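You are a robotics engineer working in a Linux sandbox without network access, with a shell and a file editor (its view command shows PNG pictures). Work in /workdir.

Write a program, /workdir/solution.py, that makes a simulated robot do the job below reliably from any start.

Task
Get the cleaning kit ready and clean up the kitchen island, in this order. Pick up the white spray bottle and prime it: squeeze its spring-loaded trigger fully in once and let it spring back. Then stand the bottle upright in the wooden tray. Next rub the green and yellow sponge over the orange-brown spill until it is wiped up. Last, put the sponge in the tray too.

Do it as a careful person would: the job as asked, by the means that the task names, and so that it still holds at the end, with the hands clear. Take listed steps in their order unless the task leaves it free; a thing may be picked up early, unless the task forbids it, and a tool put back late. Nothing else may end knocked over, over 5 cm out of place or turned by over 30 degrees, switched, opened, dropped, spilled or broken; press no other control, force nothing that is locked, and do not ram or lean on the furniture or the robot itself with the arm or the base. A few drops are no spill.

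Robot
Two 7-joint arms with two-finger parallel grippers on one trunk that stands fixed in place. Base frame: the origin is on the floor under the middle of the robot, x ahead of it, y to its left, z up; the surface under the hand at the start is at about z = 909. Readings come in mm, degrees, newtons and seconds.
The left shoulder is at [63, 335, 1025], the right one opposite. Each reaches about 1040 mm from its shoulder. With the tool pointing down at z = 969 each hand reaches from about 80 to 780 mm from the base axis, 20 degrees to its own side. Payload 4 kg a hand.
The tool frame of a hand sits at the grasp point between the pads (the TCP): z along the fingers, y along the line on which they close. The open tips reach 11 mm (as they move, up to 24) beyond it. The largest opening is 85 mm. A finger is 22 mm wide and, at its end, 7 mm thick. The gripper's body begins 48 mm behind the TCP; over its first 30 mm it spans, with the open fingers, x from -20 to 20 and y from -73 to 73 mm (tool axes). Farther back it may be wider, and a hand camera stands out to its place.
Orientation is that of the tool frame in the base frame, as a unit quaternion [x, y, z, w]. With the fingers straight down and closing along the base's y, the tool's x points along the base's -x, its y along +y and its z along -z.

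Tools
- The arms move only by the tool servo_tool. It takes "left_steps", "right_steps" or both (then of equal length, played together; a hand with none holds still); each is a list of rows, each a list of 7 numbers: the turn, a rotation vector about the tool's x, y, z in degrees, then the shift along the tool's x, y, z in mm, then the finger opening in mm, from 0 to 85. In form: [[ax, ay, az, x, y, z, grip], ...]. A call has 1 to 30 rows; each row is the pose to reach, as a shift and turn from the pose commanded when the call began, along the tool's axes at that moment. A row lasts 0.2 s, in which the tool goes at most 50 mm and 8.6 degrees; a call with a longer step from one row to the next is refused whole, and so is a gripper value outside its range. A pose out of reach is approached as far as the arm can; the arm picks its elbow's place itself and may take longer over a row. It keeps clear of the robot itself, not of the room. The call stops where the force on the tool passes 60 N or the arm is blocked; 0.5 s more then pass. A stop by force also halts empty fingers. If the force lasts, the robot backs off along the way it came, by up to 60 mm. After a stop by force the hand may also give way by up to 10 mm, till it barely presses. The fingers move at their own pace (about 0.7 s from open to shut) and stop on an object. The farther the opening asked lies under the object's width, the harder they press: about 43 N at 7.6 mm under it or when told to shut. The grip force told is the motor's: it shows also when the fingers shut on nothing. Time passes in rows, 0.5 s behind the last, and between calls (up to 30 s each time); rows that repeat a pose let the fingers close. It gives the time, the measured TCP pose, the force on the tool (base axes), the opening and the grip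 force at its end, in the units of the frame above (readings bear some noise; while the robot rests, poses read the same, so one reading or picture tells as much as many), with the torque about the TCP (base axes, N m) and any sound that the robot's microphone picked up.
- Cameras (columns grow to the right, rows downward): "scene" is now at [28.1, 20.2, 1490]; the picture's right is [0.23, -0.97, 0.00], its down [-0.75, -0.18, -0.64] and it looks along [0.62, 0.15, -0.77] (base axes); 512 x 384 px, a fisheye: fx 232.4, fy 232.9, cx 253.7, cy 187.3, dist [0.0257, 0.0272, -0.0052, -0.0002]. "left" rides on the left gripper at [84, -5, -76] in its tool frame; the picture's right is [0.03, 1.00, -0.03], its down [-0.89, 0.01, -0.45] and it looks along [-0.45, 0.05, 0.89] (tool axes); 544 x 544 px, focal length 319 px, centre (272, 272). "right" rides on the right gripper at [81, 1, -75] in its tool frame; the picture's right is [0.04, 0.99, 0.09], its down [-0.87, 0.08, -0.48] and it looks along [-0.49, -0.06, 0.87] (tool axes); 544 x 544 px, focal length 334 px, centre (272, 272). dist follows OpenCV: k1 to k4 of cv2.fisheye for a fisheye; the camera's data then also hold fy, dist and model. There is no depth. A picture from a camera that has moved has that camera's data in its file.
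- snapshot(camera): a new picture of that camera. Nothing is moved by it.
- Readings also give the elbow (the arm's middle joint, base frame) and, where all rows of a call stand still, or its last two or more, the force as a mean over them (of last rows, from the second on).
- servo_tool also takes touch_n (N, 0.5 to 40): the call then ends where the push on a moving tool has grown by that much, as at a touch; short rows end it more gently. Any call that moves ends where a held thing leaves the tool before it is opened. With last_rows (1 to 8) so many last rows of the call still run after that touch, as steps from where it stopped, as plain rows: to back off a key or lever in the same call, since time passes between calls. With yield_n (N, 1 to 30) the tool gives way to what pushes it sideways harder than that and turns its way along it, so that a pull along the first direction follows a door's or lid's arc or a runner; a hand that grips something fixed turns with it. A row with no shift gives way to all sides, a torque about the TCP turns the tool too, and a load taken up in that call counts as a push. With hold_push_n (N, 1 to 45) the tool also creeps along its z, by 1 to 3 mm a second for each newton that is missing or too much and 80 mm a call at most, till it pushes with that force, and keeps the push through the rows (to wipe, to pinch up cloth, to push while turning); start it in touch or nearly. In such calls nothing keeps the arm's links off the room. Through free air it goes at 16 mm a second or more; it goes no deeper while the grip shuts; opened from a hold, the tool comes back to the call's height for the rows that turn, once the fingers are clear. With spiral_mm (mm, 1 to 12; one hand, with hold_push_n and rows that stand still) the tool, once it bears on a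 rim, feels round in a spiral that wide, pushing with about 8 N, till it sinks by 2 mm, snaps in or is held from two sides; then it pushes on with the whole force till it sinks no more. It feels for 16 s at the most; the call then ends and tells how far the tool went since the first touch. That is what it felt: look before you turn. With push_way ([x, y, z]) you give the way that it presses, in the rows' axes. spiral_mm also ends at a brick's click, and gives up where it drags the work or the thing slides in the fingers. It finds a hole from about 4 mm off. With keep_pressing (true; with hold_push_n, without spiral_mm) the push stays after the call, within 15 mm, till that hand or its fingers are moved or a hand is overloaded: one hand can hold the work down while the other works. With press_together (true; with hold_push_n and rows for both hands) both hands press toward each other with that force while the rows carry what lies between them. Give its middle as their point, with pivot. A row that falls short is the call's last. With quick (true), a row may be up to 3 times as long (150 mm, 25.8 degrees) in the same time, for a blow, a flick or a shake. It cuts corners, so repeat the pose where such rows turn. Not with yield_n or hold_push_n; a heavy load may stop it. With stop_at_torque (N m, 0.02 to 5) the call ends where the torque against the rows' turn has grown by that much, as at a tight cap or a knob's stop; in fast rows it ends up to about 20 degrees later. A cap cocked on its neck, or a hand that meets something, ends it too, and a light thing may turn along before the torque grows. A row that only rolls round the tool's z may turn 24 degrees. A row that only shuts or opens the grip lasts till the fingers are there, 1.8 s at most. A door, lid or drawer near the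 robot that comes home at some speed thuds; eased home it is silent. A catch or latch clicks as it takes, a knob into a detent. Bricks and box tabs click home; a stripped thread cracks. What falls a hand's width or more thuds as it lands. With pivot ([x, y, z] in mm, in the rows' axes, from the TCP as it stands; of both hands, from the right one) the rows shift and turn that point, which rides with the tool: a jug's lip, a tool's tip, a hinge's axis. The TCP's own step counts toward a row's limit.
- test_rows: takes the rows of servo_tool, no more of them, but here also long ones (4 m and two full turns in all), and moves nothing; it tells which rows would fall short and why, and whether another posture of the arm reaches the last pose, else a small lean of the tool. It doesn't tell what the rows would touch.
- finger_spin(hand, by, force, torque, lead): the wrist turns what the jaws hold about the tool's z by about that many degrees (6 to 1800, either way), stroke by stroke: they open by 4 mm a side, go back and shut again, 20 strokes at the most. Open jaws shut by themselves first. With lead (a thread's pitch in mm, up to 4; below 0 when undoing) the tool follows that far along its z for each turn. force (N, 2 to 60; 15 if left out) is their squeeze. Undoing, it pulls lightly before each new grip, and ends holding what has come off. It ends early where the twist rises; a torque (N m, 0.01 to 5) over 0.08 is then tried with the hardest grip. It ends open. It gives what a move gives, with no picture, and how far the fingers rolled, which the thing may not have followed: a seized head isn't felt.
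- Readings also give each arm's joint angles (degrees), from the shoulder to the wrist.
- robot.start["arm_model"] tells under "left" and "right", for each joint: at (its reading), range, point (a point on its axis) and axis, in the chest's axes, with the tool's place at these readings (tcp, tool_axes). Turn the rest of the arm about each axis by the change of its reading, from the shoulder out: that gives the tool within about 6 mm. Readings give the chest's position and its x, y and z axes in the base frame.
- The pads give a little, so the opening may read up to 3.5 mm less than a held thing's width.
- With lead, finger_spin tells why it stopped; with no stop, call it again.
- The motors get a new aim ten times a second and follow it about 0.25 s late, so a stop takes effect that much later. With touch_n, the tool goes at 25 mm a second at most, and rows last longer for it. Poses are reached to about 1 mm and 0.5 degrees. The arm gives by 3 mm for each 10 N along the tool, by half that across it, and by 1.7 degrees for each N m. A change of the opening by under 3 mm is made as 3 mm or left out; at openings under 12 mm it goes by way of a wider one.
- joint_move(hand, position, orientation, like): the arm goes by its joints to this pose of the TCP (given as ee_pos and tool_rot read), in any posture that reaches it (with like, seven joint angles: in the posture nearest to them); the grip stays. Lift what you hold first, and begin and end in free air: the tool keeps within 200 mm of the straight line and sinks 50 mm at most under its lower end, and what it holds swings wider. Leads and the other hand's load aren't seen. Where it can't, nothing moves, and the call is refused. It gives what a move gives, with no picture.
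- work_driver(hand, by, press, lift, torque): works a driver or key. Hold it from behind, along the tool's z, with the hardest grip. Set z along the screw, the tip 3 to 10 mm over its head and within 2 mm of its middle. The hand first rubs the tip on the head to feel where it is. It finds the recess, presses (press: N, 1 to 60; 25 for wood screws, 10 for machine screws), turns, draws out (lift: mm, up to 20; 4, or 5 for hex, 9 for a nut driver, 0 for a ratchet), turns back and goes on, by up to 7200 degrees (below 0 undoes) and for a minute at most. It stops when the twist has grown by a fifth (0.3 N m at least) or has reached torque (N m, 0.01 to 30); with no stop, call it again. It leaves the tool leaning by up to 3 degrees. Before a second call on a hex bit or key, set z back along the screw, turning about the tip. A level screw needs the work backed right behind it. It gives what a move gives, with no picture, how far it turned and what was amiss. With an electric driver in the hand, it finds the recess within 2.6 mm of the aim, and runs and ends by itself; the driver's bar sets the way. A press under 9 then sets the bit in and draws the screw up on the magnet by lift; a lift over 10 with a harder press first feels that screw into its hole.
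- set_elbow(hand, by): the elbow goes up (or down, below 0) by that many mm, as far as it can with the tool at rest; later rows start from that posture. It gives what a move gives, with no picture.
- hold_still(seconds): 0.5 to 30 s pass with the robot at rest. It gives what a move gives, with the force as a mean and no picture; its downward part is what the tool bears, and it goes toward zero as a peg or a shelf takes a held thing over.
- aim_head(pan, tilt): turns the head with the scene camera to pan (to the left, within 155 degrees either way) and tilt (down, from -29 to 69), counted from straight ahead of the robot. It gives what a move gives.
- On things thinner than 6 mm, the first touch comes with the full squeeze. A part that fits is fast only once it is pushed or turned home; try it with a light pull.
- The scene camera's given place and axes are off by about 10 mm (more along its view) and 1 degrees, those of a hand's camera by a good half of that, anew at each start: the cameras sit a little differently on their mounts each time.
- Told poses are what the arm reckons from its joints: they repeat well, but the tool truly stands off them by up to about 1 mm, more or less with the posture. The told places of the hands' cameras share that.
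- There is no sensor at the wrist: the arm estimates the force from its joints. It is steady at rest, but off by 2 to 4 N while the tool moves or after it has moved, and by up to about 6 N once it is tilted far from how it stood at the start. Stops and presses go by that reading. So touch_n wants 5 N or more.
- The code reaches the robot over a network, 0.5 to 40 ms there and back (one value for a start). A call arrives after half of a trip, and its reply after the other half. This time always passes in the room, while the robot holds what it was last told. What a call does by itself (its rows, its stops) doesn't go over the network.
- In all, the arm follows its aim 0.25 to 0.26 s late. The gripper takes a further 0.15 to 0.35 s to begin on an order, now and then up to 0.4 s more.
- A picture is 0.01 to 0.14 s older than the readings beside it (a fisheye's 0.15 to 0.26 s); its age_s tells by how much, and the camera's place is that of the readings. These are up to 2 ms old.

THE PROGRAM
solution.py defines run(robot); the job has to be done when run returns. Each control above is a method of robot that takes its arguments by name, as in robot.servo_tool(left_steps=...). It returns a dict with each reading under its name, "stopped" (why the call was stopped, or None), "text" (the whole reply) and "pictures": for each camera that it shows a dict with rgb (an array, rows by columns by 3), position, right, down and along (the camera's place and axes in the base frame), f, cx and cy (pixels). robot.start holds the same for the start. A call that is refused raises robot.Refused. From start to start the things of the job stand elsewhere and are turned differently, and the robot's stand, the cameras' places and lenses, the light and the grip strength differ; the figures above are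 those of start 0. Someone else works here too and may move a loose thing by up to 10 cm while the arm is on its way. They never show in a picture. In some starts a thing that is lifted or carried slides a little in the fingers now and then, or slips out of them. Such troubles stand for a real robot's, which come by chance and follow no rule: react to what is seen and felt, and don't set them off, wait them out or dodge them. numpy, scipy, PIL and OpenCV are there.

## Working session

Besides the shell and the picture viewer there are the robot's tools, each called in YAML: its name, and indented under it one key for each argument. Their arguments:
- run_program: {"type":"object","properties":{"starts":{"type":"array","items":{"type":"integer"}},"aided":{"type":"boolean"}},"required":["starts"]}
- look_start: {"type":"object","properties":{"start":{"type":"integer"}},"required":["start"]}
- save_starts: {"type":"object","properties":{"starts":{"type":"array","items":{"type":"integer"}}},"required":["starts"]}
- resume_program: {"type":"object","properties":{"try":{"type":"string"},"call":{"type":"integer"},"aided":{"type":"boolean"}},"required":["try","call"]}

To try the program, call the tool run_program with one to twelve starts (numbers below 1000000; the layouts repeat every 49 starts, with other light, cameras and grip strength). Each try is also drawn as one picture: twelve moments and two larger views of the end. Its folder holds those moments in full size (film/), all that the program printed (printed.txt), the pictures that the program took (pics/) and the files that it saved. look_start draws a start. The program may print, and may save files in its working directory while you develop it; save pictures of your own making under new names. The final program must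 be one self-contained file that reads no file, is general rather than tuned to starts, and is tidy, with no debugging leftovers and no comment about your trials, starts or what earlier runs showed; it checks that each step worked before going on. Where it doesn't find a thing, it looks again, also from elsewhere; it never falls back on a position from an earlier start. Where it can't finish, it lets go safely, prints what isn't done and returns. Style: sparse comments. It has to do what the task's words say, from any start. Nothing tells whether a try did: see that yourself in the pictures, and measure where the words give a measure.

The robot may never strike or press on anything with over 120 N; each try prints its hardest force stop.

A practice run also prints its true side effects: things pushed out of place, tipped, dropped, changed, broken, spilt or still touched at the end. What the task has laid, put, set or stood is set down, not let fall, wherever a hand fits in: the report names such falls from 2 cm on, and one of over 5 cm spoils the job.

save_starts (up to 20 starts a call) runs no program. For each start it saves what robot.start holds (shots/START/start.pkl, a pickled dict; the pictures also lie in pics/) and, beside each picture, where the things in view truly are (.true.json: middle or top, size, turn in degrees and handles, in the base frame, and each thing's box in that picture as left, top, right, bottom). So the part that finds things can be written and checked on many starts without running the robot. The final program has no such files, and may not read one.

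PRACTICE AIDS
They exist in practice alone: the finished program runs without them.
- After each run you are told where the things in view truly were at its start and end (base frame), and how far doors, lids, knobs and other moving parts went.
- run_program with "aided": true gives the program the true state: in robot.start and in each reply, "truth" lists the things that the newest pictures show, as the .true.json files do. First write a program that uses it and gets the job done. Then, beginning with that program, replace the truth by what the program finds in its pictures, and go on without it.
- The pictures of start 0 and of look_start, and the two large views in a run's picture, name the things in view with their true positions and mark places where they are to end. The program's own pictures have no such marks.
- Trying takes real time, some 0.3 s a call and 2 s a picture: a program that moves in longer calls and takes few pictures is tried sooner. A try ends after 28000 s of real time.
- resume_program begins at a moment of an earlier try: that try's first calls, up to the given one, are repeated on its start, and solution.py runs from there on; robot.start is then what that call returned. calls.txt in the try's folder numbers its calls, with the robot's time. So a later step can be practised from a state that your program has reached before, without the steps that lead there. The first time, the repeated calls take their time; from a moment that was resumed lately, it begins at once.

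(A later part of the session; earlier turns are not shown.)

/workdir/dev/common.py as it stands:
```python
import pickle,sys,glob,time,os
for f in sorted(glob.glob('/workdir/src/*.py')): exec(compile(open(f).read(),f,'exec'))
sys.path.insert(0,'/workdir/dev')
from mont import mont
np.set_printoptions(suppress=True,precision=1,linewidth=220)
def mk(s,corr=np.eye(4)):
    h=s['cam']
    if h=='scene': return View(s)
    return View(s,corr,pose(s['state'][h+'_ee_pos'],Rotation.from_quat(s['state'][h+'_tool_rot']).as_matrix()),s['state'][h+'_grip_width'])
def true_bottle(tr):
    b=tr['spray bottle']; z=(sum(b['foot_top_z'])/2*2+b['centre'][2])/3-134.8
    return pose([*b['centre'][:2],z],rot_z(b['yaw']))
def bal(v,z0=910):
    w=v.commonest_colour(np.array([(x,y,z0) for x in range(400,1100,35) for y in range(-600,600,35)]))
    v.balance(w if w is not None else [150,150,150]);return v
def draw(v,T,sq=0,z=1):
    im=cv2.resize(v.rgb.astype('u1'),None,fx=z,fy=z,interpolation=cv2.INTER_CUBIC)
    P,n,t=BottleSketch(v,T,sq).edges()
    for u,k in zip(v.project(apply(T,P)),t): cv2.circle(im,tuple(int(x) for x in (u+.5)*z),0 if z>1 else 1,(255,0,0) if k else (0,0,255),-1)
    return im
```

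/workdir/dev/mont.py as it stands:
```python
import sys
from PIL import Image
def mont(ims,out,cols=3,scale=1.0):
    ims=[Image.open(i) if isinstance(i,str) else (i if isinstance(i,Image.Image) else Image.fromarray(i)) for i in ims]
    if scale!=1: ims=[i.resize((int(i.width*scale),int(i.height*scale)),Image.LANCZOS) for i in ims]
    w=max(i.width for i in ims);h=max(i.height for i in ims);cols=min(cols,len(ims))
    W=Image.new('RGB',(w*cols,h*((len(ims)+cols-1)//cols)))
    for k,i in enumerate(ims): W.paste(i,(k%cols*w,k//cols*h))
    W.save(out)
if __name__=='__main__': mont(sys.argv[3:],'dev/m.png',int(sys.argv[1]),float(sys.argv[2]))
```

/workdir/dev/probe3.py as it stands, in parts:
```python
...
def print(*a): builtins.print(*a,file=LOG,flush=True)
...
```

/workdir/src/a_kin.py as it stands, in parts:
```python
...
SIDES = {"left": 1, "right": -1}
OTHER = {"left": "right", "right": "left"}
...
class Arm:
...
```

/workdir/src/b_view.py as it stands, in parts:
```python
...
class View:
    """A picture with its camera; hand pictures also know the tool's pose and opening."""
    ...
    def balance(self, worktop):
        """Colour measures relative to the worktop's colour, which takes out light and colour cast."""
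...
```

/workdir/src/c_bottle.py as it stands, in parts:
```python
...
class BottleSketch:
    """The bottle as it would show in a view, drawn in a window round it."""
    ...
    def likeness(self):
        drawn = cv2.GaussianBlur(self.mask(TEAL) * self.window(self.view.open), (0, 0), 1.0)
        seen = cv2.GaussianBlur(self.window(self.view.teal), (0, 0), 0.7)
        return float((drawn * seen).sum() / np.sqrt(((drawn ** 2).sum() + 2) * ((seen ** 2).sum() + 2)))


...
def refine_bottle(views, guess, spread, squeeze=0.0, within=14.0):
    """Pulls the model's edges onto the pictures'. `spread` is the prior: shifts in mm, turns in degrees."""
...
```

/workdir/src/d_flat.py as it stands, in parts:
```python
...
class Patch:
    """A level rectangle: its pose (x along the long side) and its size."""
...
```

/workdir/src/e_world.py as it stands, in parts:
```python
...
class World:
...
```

```bash
cd /workdir && for s in 4 1 6 11 3 2; do echo == $s; grep -E "params|sunk|hold_push|strokes|PRED|LIKE" runs/008_start$s/log.txt | sed -E 's/q \[[^]]*\]//' | cut -c1-170; done; L=""; for s in 4 1 6 11 3 2; do L="$L $(ls runs/008_start$s/pics/*_[lr]*.png | tail -7)"; done; python3 dev/mont.py 7 0.42 $L
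```

```text
== 4
  0     0 params 46 5
 18    49   . joint r [408.7 -10.8 1081.8]  w 85.30 0.00 F [0.8 1.5 -0.1]  !! LIKE [41, 0, 0, 109, -1, 36, -3] 
 34    76 strokes 9
 37    84   . servo l [595.1 -278.4 938.1]  w 47.50 5.90 F [-0.8 3.9 3.7] {'hold_push_n': 5} 
 37    84 sunk 0.10
 42    91   . servo l [683.4 -190.4 938.3]  w 47.50 5.80 F [-3.2 -1.2 4.4] {'hold_push_n': 5} 
 42    91 sunk 0.30
 47    99   . servo l [682.5 -190.8 937.7]  w 47.50 6.00 F [-3.2 -1.4 4.0] {'hold_push_n': 5} 
 47    99 sunk -0.30
 52   109   . servo l [575.4 -213.8 937.7]  w 47.50 6.10 F [-3.4 -1.8 4.0] {'hold_push_n': 5} 
 53   111   . servo l [641.4 -146.6 937.6]  w 47.50 5.60 F [-4.2 -0.9 4.3] {'hold_push_n': 5} 
 53   111 sunk -0.40
 58   121   . servo l [596.8 -234.3 937.4]  w 47.50 5.90 F [-3.0 0.5 3.8] {'hold_push_n': 5} 
 59   126   . servo l [641.8 -146.4 937.7]  w 47.50 6.10 F [-4.5 -2.5 4.8] {'hold_push_n': 5} 
 59   126 sunk -0.30
 64   136   . servo l [596.4 -234.2 937.7]  w 47.50 5.80 F [-2.3 -0.9 4.4] {'hold_push_n': 5} 
 65   141   . servo l [642.7 -146.9 937.8]  w 47.50 6.70 F [-3.7 -0.6 4.1] {'hold_push_n': 5} 
 65   141 sunk -0.20
== 1
  0     0 params 38 8
 34    71 strokes 9
 37    78   . servo r [564.1 -320.6 946.7]  w 40.00 8.50 F [3.2 -1.4 7.2] {'hold_push_n': 8} 
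 37    78 sunk -2.20
 42    84   . servo r [677.7 -352.0 945.9]  w 40.00 8.50 F [-4.3 -0.5 6.0] {'hold_push_n': 8} 
 42    84 sunk -3.00
 47    91   . servo r [677.5 -351.0 945.7]  w 40.00 8.40 F [-4.1 -0.2 8.1] {'hold_push_n': 8} 
 47    91 sunk -3.20
 52   102   . servo r [607.9 -276.2 943.8]  w 40.00 8.80 F [-4.3 -0.4 8.1] {'hold_push_n': 8} 
 53   103   . servo r [693.0 -299.9 945.0]  w 40.00 8.40 F [-5.6 -1.5 8.8] {'hold_push_n': 8} 
 53   103 sunk -3.90
 58   113   . servo r [600.7 -303.3 943.6]  w 40.00 9.00 F [-5.4 0.7 8.5] {'hold_push_n': 8} 
 59   118   . servo r [693.9 -299.4 944.2]  w 40.00 8.40 F [-4.7 0.6 7.5] {'hold_push_n': 8} 
 59   118 sunk -4.70
 64   128   . servo r [600.5 -301.8 943.4]  w 40.00 8.90 F [-6.1 -0.3 8.6] {'hold_push_n': 8} 
 65   133   . servo r [693.2 -299.9 943.9]  w 40.00 8.80 F [-5.5 -0.1 7.9] {'hold_push_n': 8} 
 65   133 sunk -5.00
== 6
  0     0 params 30 12
 34    79 strokes 9
 38    93   . servo r [785.2 -189.7 938.3]  w 32.30 11.60 F [-7.6 2.7 11.4] {'hold_push_n': 12} 
 38    93 sunk -4.50
 43   100   . servo r [675.4 -132.5 937.1]  w 32.00 12.30 F [4.6 -3.1 11.0] {'hold_push_n': 12} 
 43   100 sunk -5.70
 48   108   . servo r [675.4 -131.9 936.4]  w 32.30 12.10 F [5.5 -4.4 12.0] {'hold_push_n': 12} 
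 48   108 sunk -6.40
 53   119   . servo r [733.4 -221.0 935.0]  w 32.30 12.40 F [4.3 -2.9 10.4] {'hold_push_n': 12} 
 54   120   . servo r [644.9 -171.3 936.4]  w 32.30 12.40 F [4.9 -2.8 8.6] {'hold_push_n': 12} 
 54   120 sunk -6.40
 59   131   . servo r [746.7 -200.6 935.2]  w 32.30 11.50 F [4.9 -3.4 9.5] {'hold_push_n': 12} 
 60   135   . servo r [645.9 -171.1 934.7]  w 32.30 13.30 F [5.3 -3.4 10.2] {'hold_push_n': 12} 
 60   135 sunk -8.10
 65   145   . servo r [745.4 -200.9 935.1]  w 32.30 12.30 F [4.3 -2.7 9.6] {'hold_push_n': 12} 
 66   150   . servo r [645.9 -171.1 934.7]  w 32.30 13.10 F [4.8 -3.1 10.4] {'hold_push_n': 12} 
 66   150 sunk -8.10
== 11
  0     0 params 38 4
 35    75 strokes 9
 39    84   . servo l [637.7 -280.7 943.4]  w 39.50 7.40 F [3.0 -0.8 4.9] {'hold_push_n': 4} 
 39    84 sunk 0.70
 44    90   . servo l [727.2 -193.6 943.5]  w 39.50 7.30 F [0.3 -2.0 3.8] {'hold_push_n': 4} 
 44    90 sunk 0.80
 49    99   . servo l [726.7 -193.5 942.9]  w 39.50 6.80 F [-0.1 -2.3 4.4] {'hold_push_n': 4} 
 49    99 sunk 0.20
 54   110   . servo l [619.2 -215.4 943.8]  w 39.50 6.70 F [-0.1 -3.6 3.7] {'hold_push_n': 4} 
 55   111   . servo l [685.6 -150.6 943.2]  w 39.50 6.60 F [0.4 -3.3 4.7] {'hold_push_n': 4} 
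 55   111 sunk 0.50
 60   121   . servo l [640.4 -236.1 943.3]  w 39.50 6.70 F [0.4 -2.2 3.3] {'hold_push_n': 4} 
 61   126   . servo l [686.0 -149.0 943.3]  w 39.50 7.10 F [0.3 -3.0 3.5] {'hold_push_n': 4} 
 61   126 sunk 0.60
 66   136   . servo l [640.1 -236.2 943.3]  w 39.50 6.90 F [-0.1 -2.4 3.5] {'hold_push_n': 4} 
 67   141   . servo l [685.8 -149.6 943.4]  w 39.50 6.60 F [-0.9 -1.7 4.3] {'hold_push_n': 4} 
 67   141 sunk 0.70
== 3
  0     0 params 30 8
  7    32   . joint l [570.5 530.2 1199.3]  w 85.00 0.00 F [3.0 3.1 -1.9]  !! LIKE [-22, 0, 0, 101, -2, 26, 1] 
 34    77 strokes 9
 37    86   . servo r [382.8 -279.0 941.1]  w 32.90 9.90 F [4.4 -1.4 6.4] {'hold_push_n': 8} 
 37    86 sunk -1.60
 42    92   . servo r [499.1 -310.0 940.6]  w 32.90 9.40 F [-3.9 3.3 6.4] {'hold_push_n': 8} 
 42    92 sunk -2.10
 47   100   . servo r [498.5 -310.1 939.0]  w 32.90 10.40 F [-6.3 0.9 9.5] {'hold_push_n': 8} 
 47   100 sunk -3.70
 52   110   . servo r [425.8 -234.4 937.9]  w 32.90 11.00 F [-6.0 2.1 8.2] {'hold_push_n': 8} 
 53   112   . servo r [515.9 -258.1 940.6]  w 32.90 10.00 F [-3.6 2.9 6.9] {'hold_push_n': 8} 
 53   112 sunk -2.10
 58   122   . servo r [419.2 -260.7 938.3]  w 32.90 10.50 F [-5.2 0.0 8.7] {'hold_push_n': 8} 
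 59   126   . servo r [515.8 -257.7 939.0]  w 32.90 10.50 F [-5.3 2.1 8.6] {'hold_push_n': 8} 
 59   126 sunk -3.70
 64   137   . servo r [418.0 -260.7 938.0]  w 32.90 10.40 F [-7.1 1.9 8.6] {'hold_push_n': 8} 
 65   141   . servo r [515.9 -257.7 938.8]  w 32.90 10.50 F [-4.8 0.6 7.9] {'hold_push_n': 8} 
 65   141 sunk -3.90
== 2
  0     0 params 20 15
 31    72 strokes 12
 35    80   . servo r [684.2 -195.8 934.8]  w 24.90 19.10 F [-6.6 -1.2 11.7] {'hold_push_n': 15} 
 35    80 sunk -3.50
 40    87   . servo r [569.4 -225.3 936.9]  w 24.30 18.90 F [5.6 0.9 10.6] {'hold_push_n': 15} 
 40    87 sunk -1.40
 45    94   . servo r [570.8 -226.3 932.9]  w 24.90 19.80 F [7.6 3.2 13.3] {'hold_push_n': 15} 
 45    94 sunk -5.40
 50   104   . servo r [667.5 -243.6 931.6]  w 24.90 20.10 F [6.5 3.6 12.6] {'hold_push_n': 15} 
 51   109   . servo r [582.8 -288.7 931.9]  w 24.90 20.90 F [7.5 4.0 13.7] {'hold_push_n': 15} 
 51   109 sunk -6.40
 56   119   . servo r [662.7 -223.1 931.9]  w 24.90 19.80 F [6.8 1.5 12.8] {'hold_push_n': 15} 
 57   126   . servo r [694.5 -259.5 929.6]  w 25.20 21.80 F [-9.2 -0.1 15.0] {'hold_push_n': 15} 
 58   128   . servo r [591.1 -285.8 931.7]  w 24.90 21.10 F [7.4 4.1 14.5] {'hold_push_n': 15} 
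 58   128 sunk -6.60
 63   138   . servo r [661.8 -224.2 931.8]  w 24.90 19.90 F [7.4 3.5 12.7] {'hold_push_n': 15} 
 64   144   . servo r [695.2 -259.2 929.6]  w 25.20 22.10 F [-8.2 -1.0 16.1] {'hold_push_n': 15} 
 65   146   . servo r [590.8 -286.1 931.9]  w 24.90 20.80 F [8.7 2.8 14.5] {'hold_push_n': 15} 
 65   146 sunk -6.40
```

View /workdir/dev/m.png

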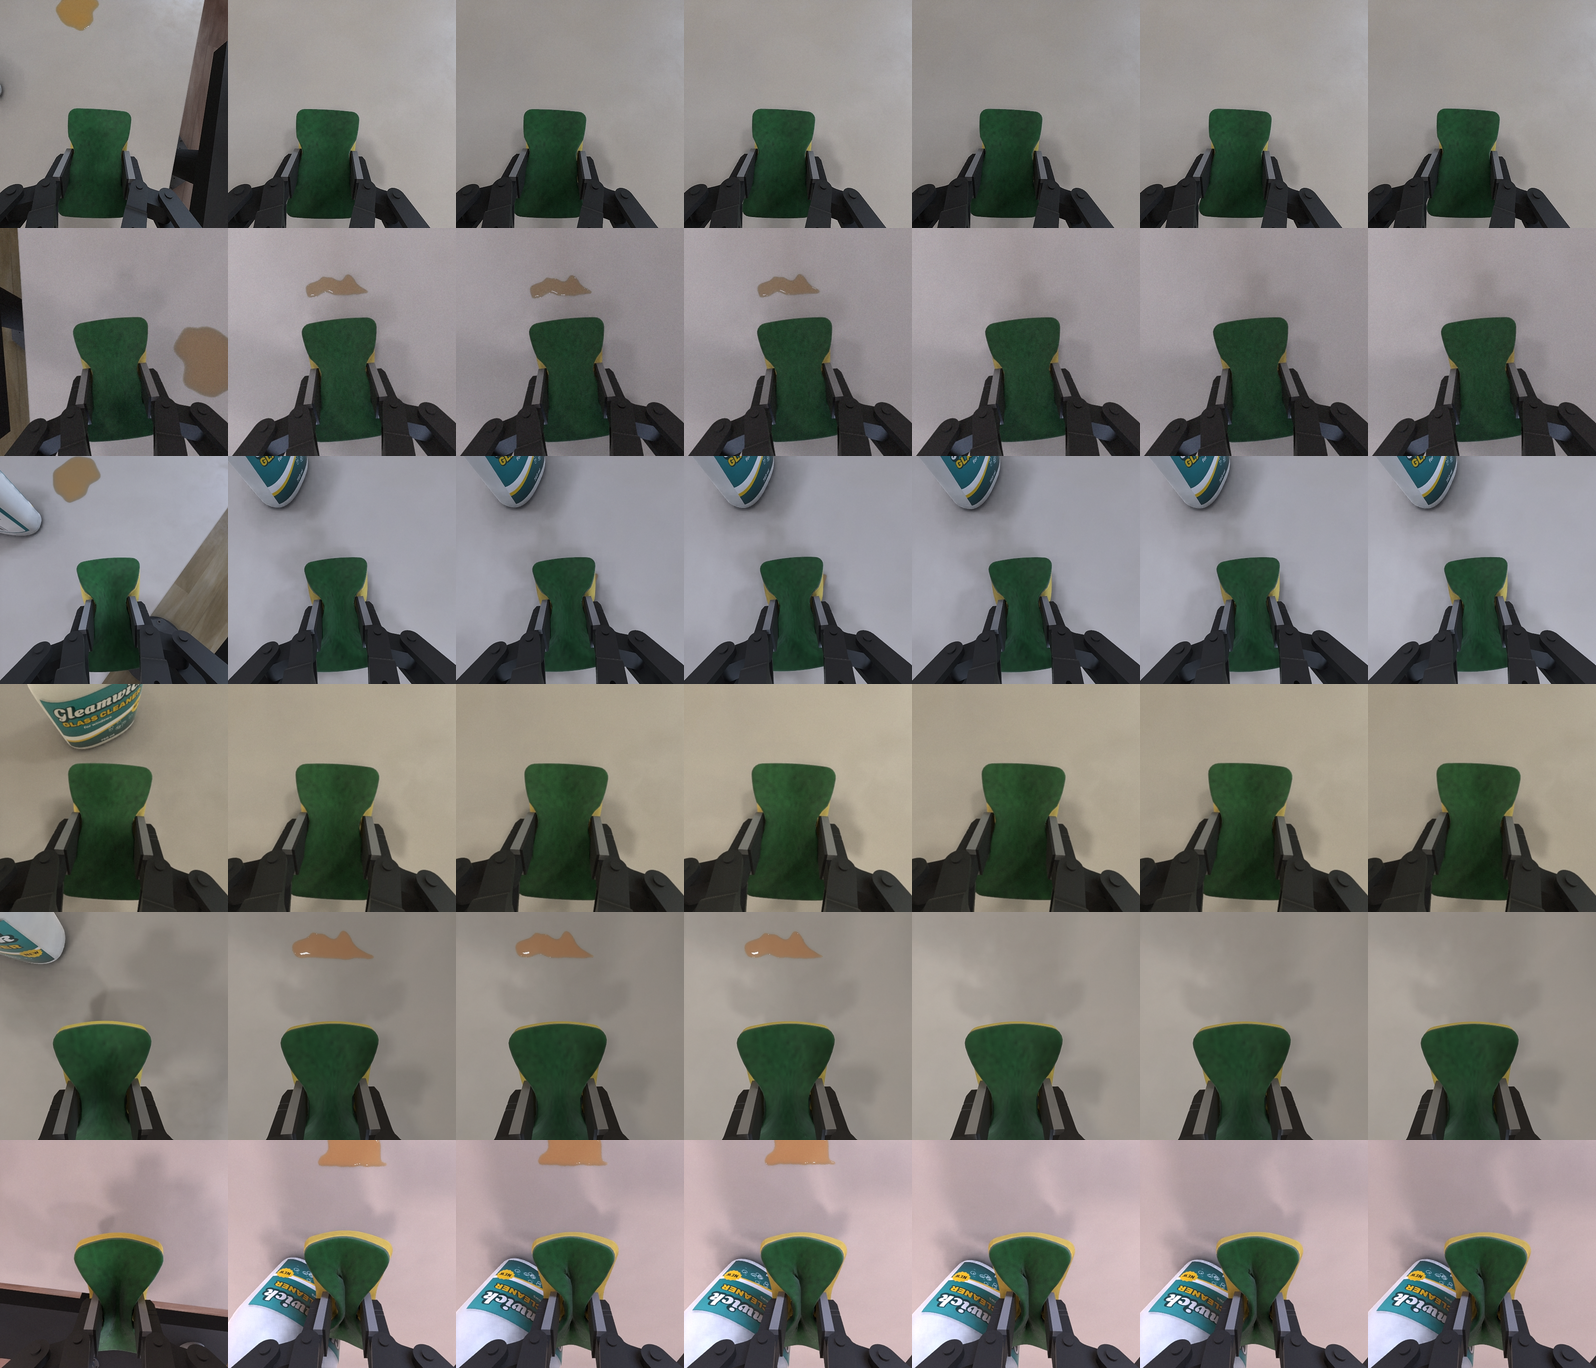

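```bash
cd /workdir && L=""; for s in 4 11 6; do L="$L $(ls runs/008_start$s/pics/*_scene.png | sed -n '2p') $(ls runs/008_start$s/pics/*_scene.png | tail -6 | sed -n '1p;2p;4p')"; done; python3 dev/mont.py 4 0.8 $L
```

```text
(no output)
```

View /workdir/dev/m.png

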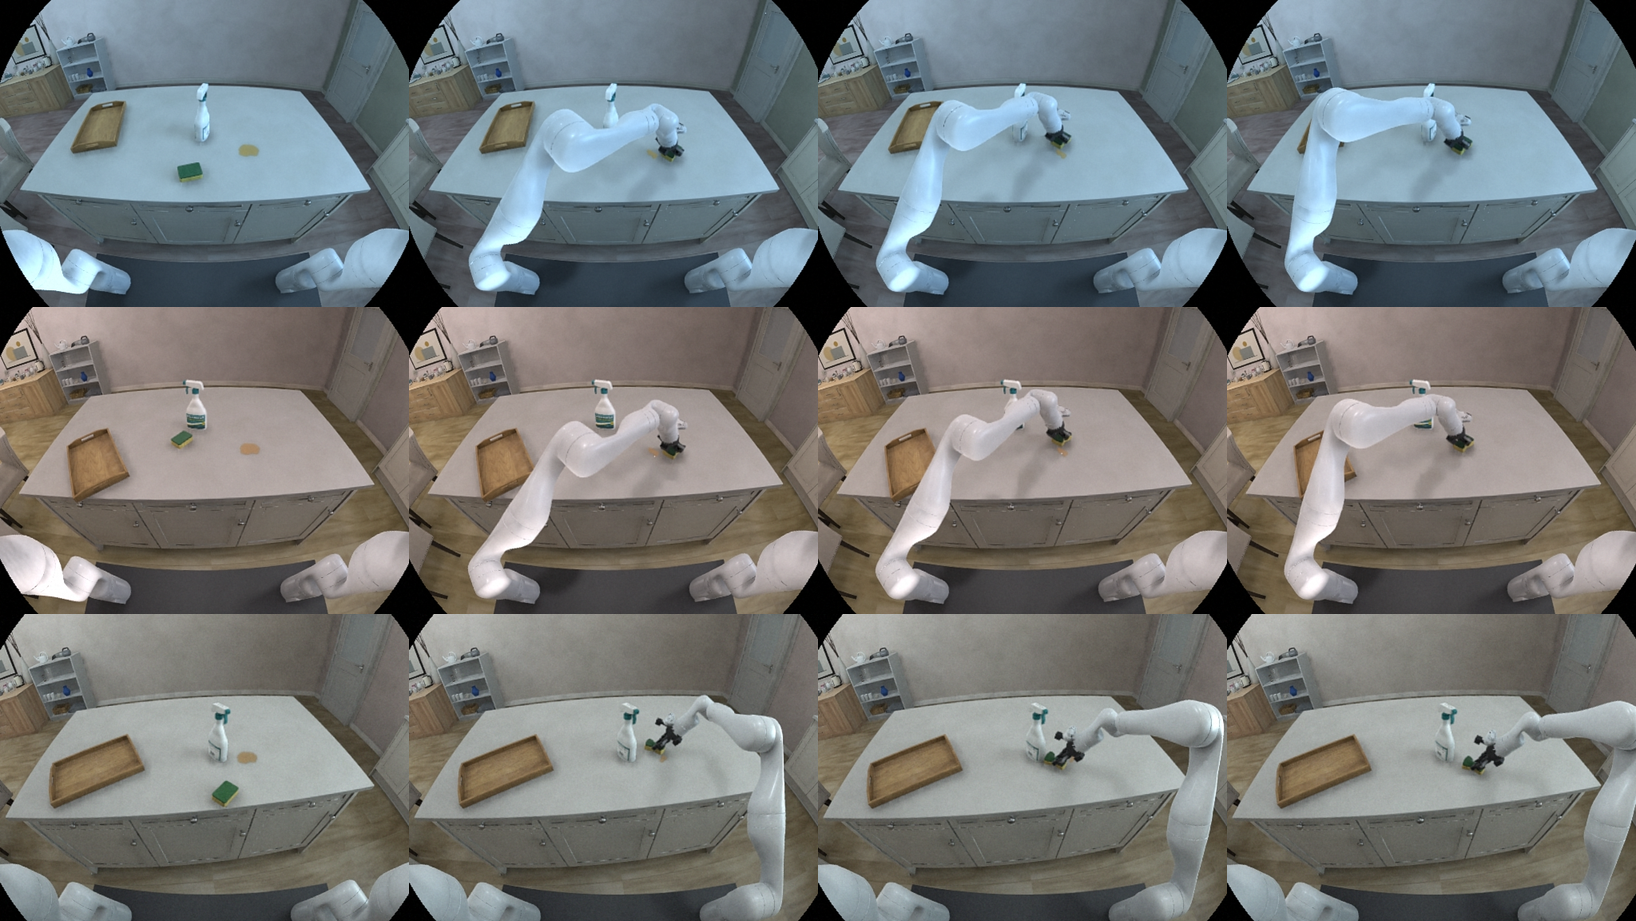

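```bash
cd /workdir && cat > dev/vw.py <<'E'
exec(open('/workdir/dev/common.py').read())
def load(run):
    vs=pickle.load(open(f'/workdir/runs/{run}/views.pkl','rb'))
    for d in vs: d['run']=run
    return vs
def view_of(d):
    p=dict(d['picture'],rgb=cv2.imdecode(d['picture']['rgb'],1))
    v=View(p,d['corr'],d['tool'],d['opening'])
    v.open=np.unpackbits(d['open'])[:v.open.size].reshape(v.open.shape).astype('f4')
    v.balance(d['white'] if d['white'] is not None else np.median(v.rgb,(0,1)));return v
_S=pickle.load(open('/workdir/shots/0/start.pkl','rb'))
ARMS={s:Arm(s,_S['arm_model'][s],np.array(_S['chest position'])) for s in SIDES}
def world_of(d):
    w=dict(d['world'])
    for k in('worktop','tray'): w[k]=w[k] and Patch(*w[k])
    return World(ARMS,**w)
E
cat > dev/t_trig.py <<'E'
exec(open('/workdir/dev/vw.py').read())
for run in ('007_start0','007_start7','007_start14'):
    vs=load(run)
    for d in vs:
        w=world_of(d)
        if w.holder and w.held=='bottle' and d['cam']==OTHER[w.holder]:
            v=view_of(d);t=time.time()
            r=[refine_bottle([v],w.bottle,(4,4,4,2,2,2),sq,8) for sq in (0,10,20)]
            T=max(r,key=lambda x:x[1])[0]
            l=[BottleSketch(v,T,float(s)).likeness() for s in range(-4,27,2)]
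            print(run,d['n'],d['opening'],[round(x[1],3) for x in r],-4+2*np.argmax(l),np.round(np.array(l)*100),round(time.time()-t,1))
E
python3 dev/t_trig.py
```

```text
007_start0 60 85.2 [np.float64(0.805), np.float64(0.754), np.float64(0.74)] -2 [90. 91. 90. 89. 88. 86. 85. 84. 83. 83. 82. 82. 82. 81. 81. 81.] 0.2
007_start0 62 85.2 [np.float64(0.825), np.float64(0.752), np.float64(0.727)] -2 [92. 93. 92. 90. 89. 87. 85. 84. 82. 81. 81. 80. 80. 79. 79. 79.] 0.3
007_start0 64 85.2 [np.float64(0.851), np.float64(0.767), np.float64(0.733)] -2 [97. 98. 98. 96. 93. 91. 89. 87. 86. 84. 83. 82. 82. 81. 81. 80.] 0.3
007_start0 68 52.5 [np.float64(0.851), np.float64(0.845), np.float64(0.89)] 18 [91. 92. 92. 93. 93. 93. 94. 94. 95. 97. 98. 99. 98. 97. 95. 93.] 0.3
007_start0 71 85.2 [np.float64(0.858), np.float64(0.766), np.float64(0.738)] -2 [97. 98. 98. 96. 93. 91. 89. 87. 86. 85. 84. 83. 83. 82. 82. 81.] 0.3
007_start7 42 85.1 [np.float64(0.889), np.float64(0.823), np.float64(0.802)] -2 [97. 98. 97. 95. 93. 91. 89. 87. 86. 85. 84. 83. 83. 83. 82. 82.] 0.2
007_start7 44 85.1 [np.float64(0.845), np.float64(0.757), np.float64(0.733)] -2 [97. 98. 97. 95. 92. 90. 88. 86. 85. 84. 83. 82. 82. 81. 81. 80.] 0.3
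007_start7 46 85.1 [np.float64(0.824), np.float64(0.735), np.float64(0.708)] -2 [97. 98. 97. 95. 93. 90. 88. 87. 85. 84. 83. 82. 82. 81. 81. 80.] 0.3
007_start7 50 53.1 [np.float64(0.81), np.float64(0.821), np.float64(0.817)] 16 [92. 93. 93. 93. 94. 94. 95. 96. 96. 97. 97. 97. 96. 94. 92. 91.] 0.3
007_start7 53 85.1 [np.float64(0.817), np.float64(0.748), np.float64(0.727)] -2 [97. 98. 97. 95. 93. 91. 88. 87. 85. 84. 84. 83. 83. 82. 82. 81.] 0.3
007_start14 59 85.1 [np.float64(0.899), np.float64(0.832), np.float64(0.809)] -2 [97. 98. 97. 96. 93. 91. 89. 87. 86. 85. 84. 84. 83. 83. 82. 82.] 0.2
007_start14 61 85.1 [np.float64(0.864), np.float64(0.772), np.float64(0.741)] -2 [98. 99. 98. 95. 93. 91. 88. 87. 85. 84. 83. 82. 82. 81. 81. 81.] 0.3
007_start14 63 85.1 [np.float64(0.853), np.float64(0.759), np.float64(0.729)] -2 [97. 98. 98. 96. 93. 91. 89. 87. 86. 85. 84. 83. 82. 82. 81. 81.] 0.3
007_start14 67 52.8 [np.float64(0.836), np.float64(0.822), np.float64(0.868)] 18 [92. 92. 93. 93. 94. 94. 94. 95. 96. 97. 98. 98. 98. 96. 94. 93.] 0.3
007_start14 70 85.1 [np.float64(0.843), np.float64(0.753), np.float64(0.726)] -2 [98. 98. 98. 96. 93. 91. 89. 88. 86. 85. 84. 84. 83. 83. 82. 82.] 0.3
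```

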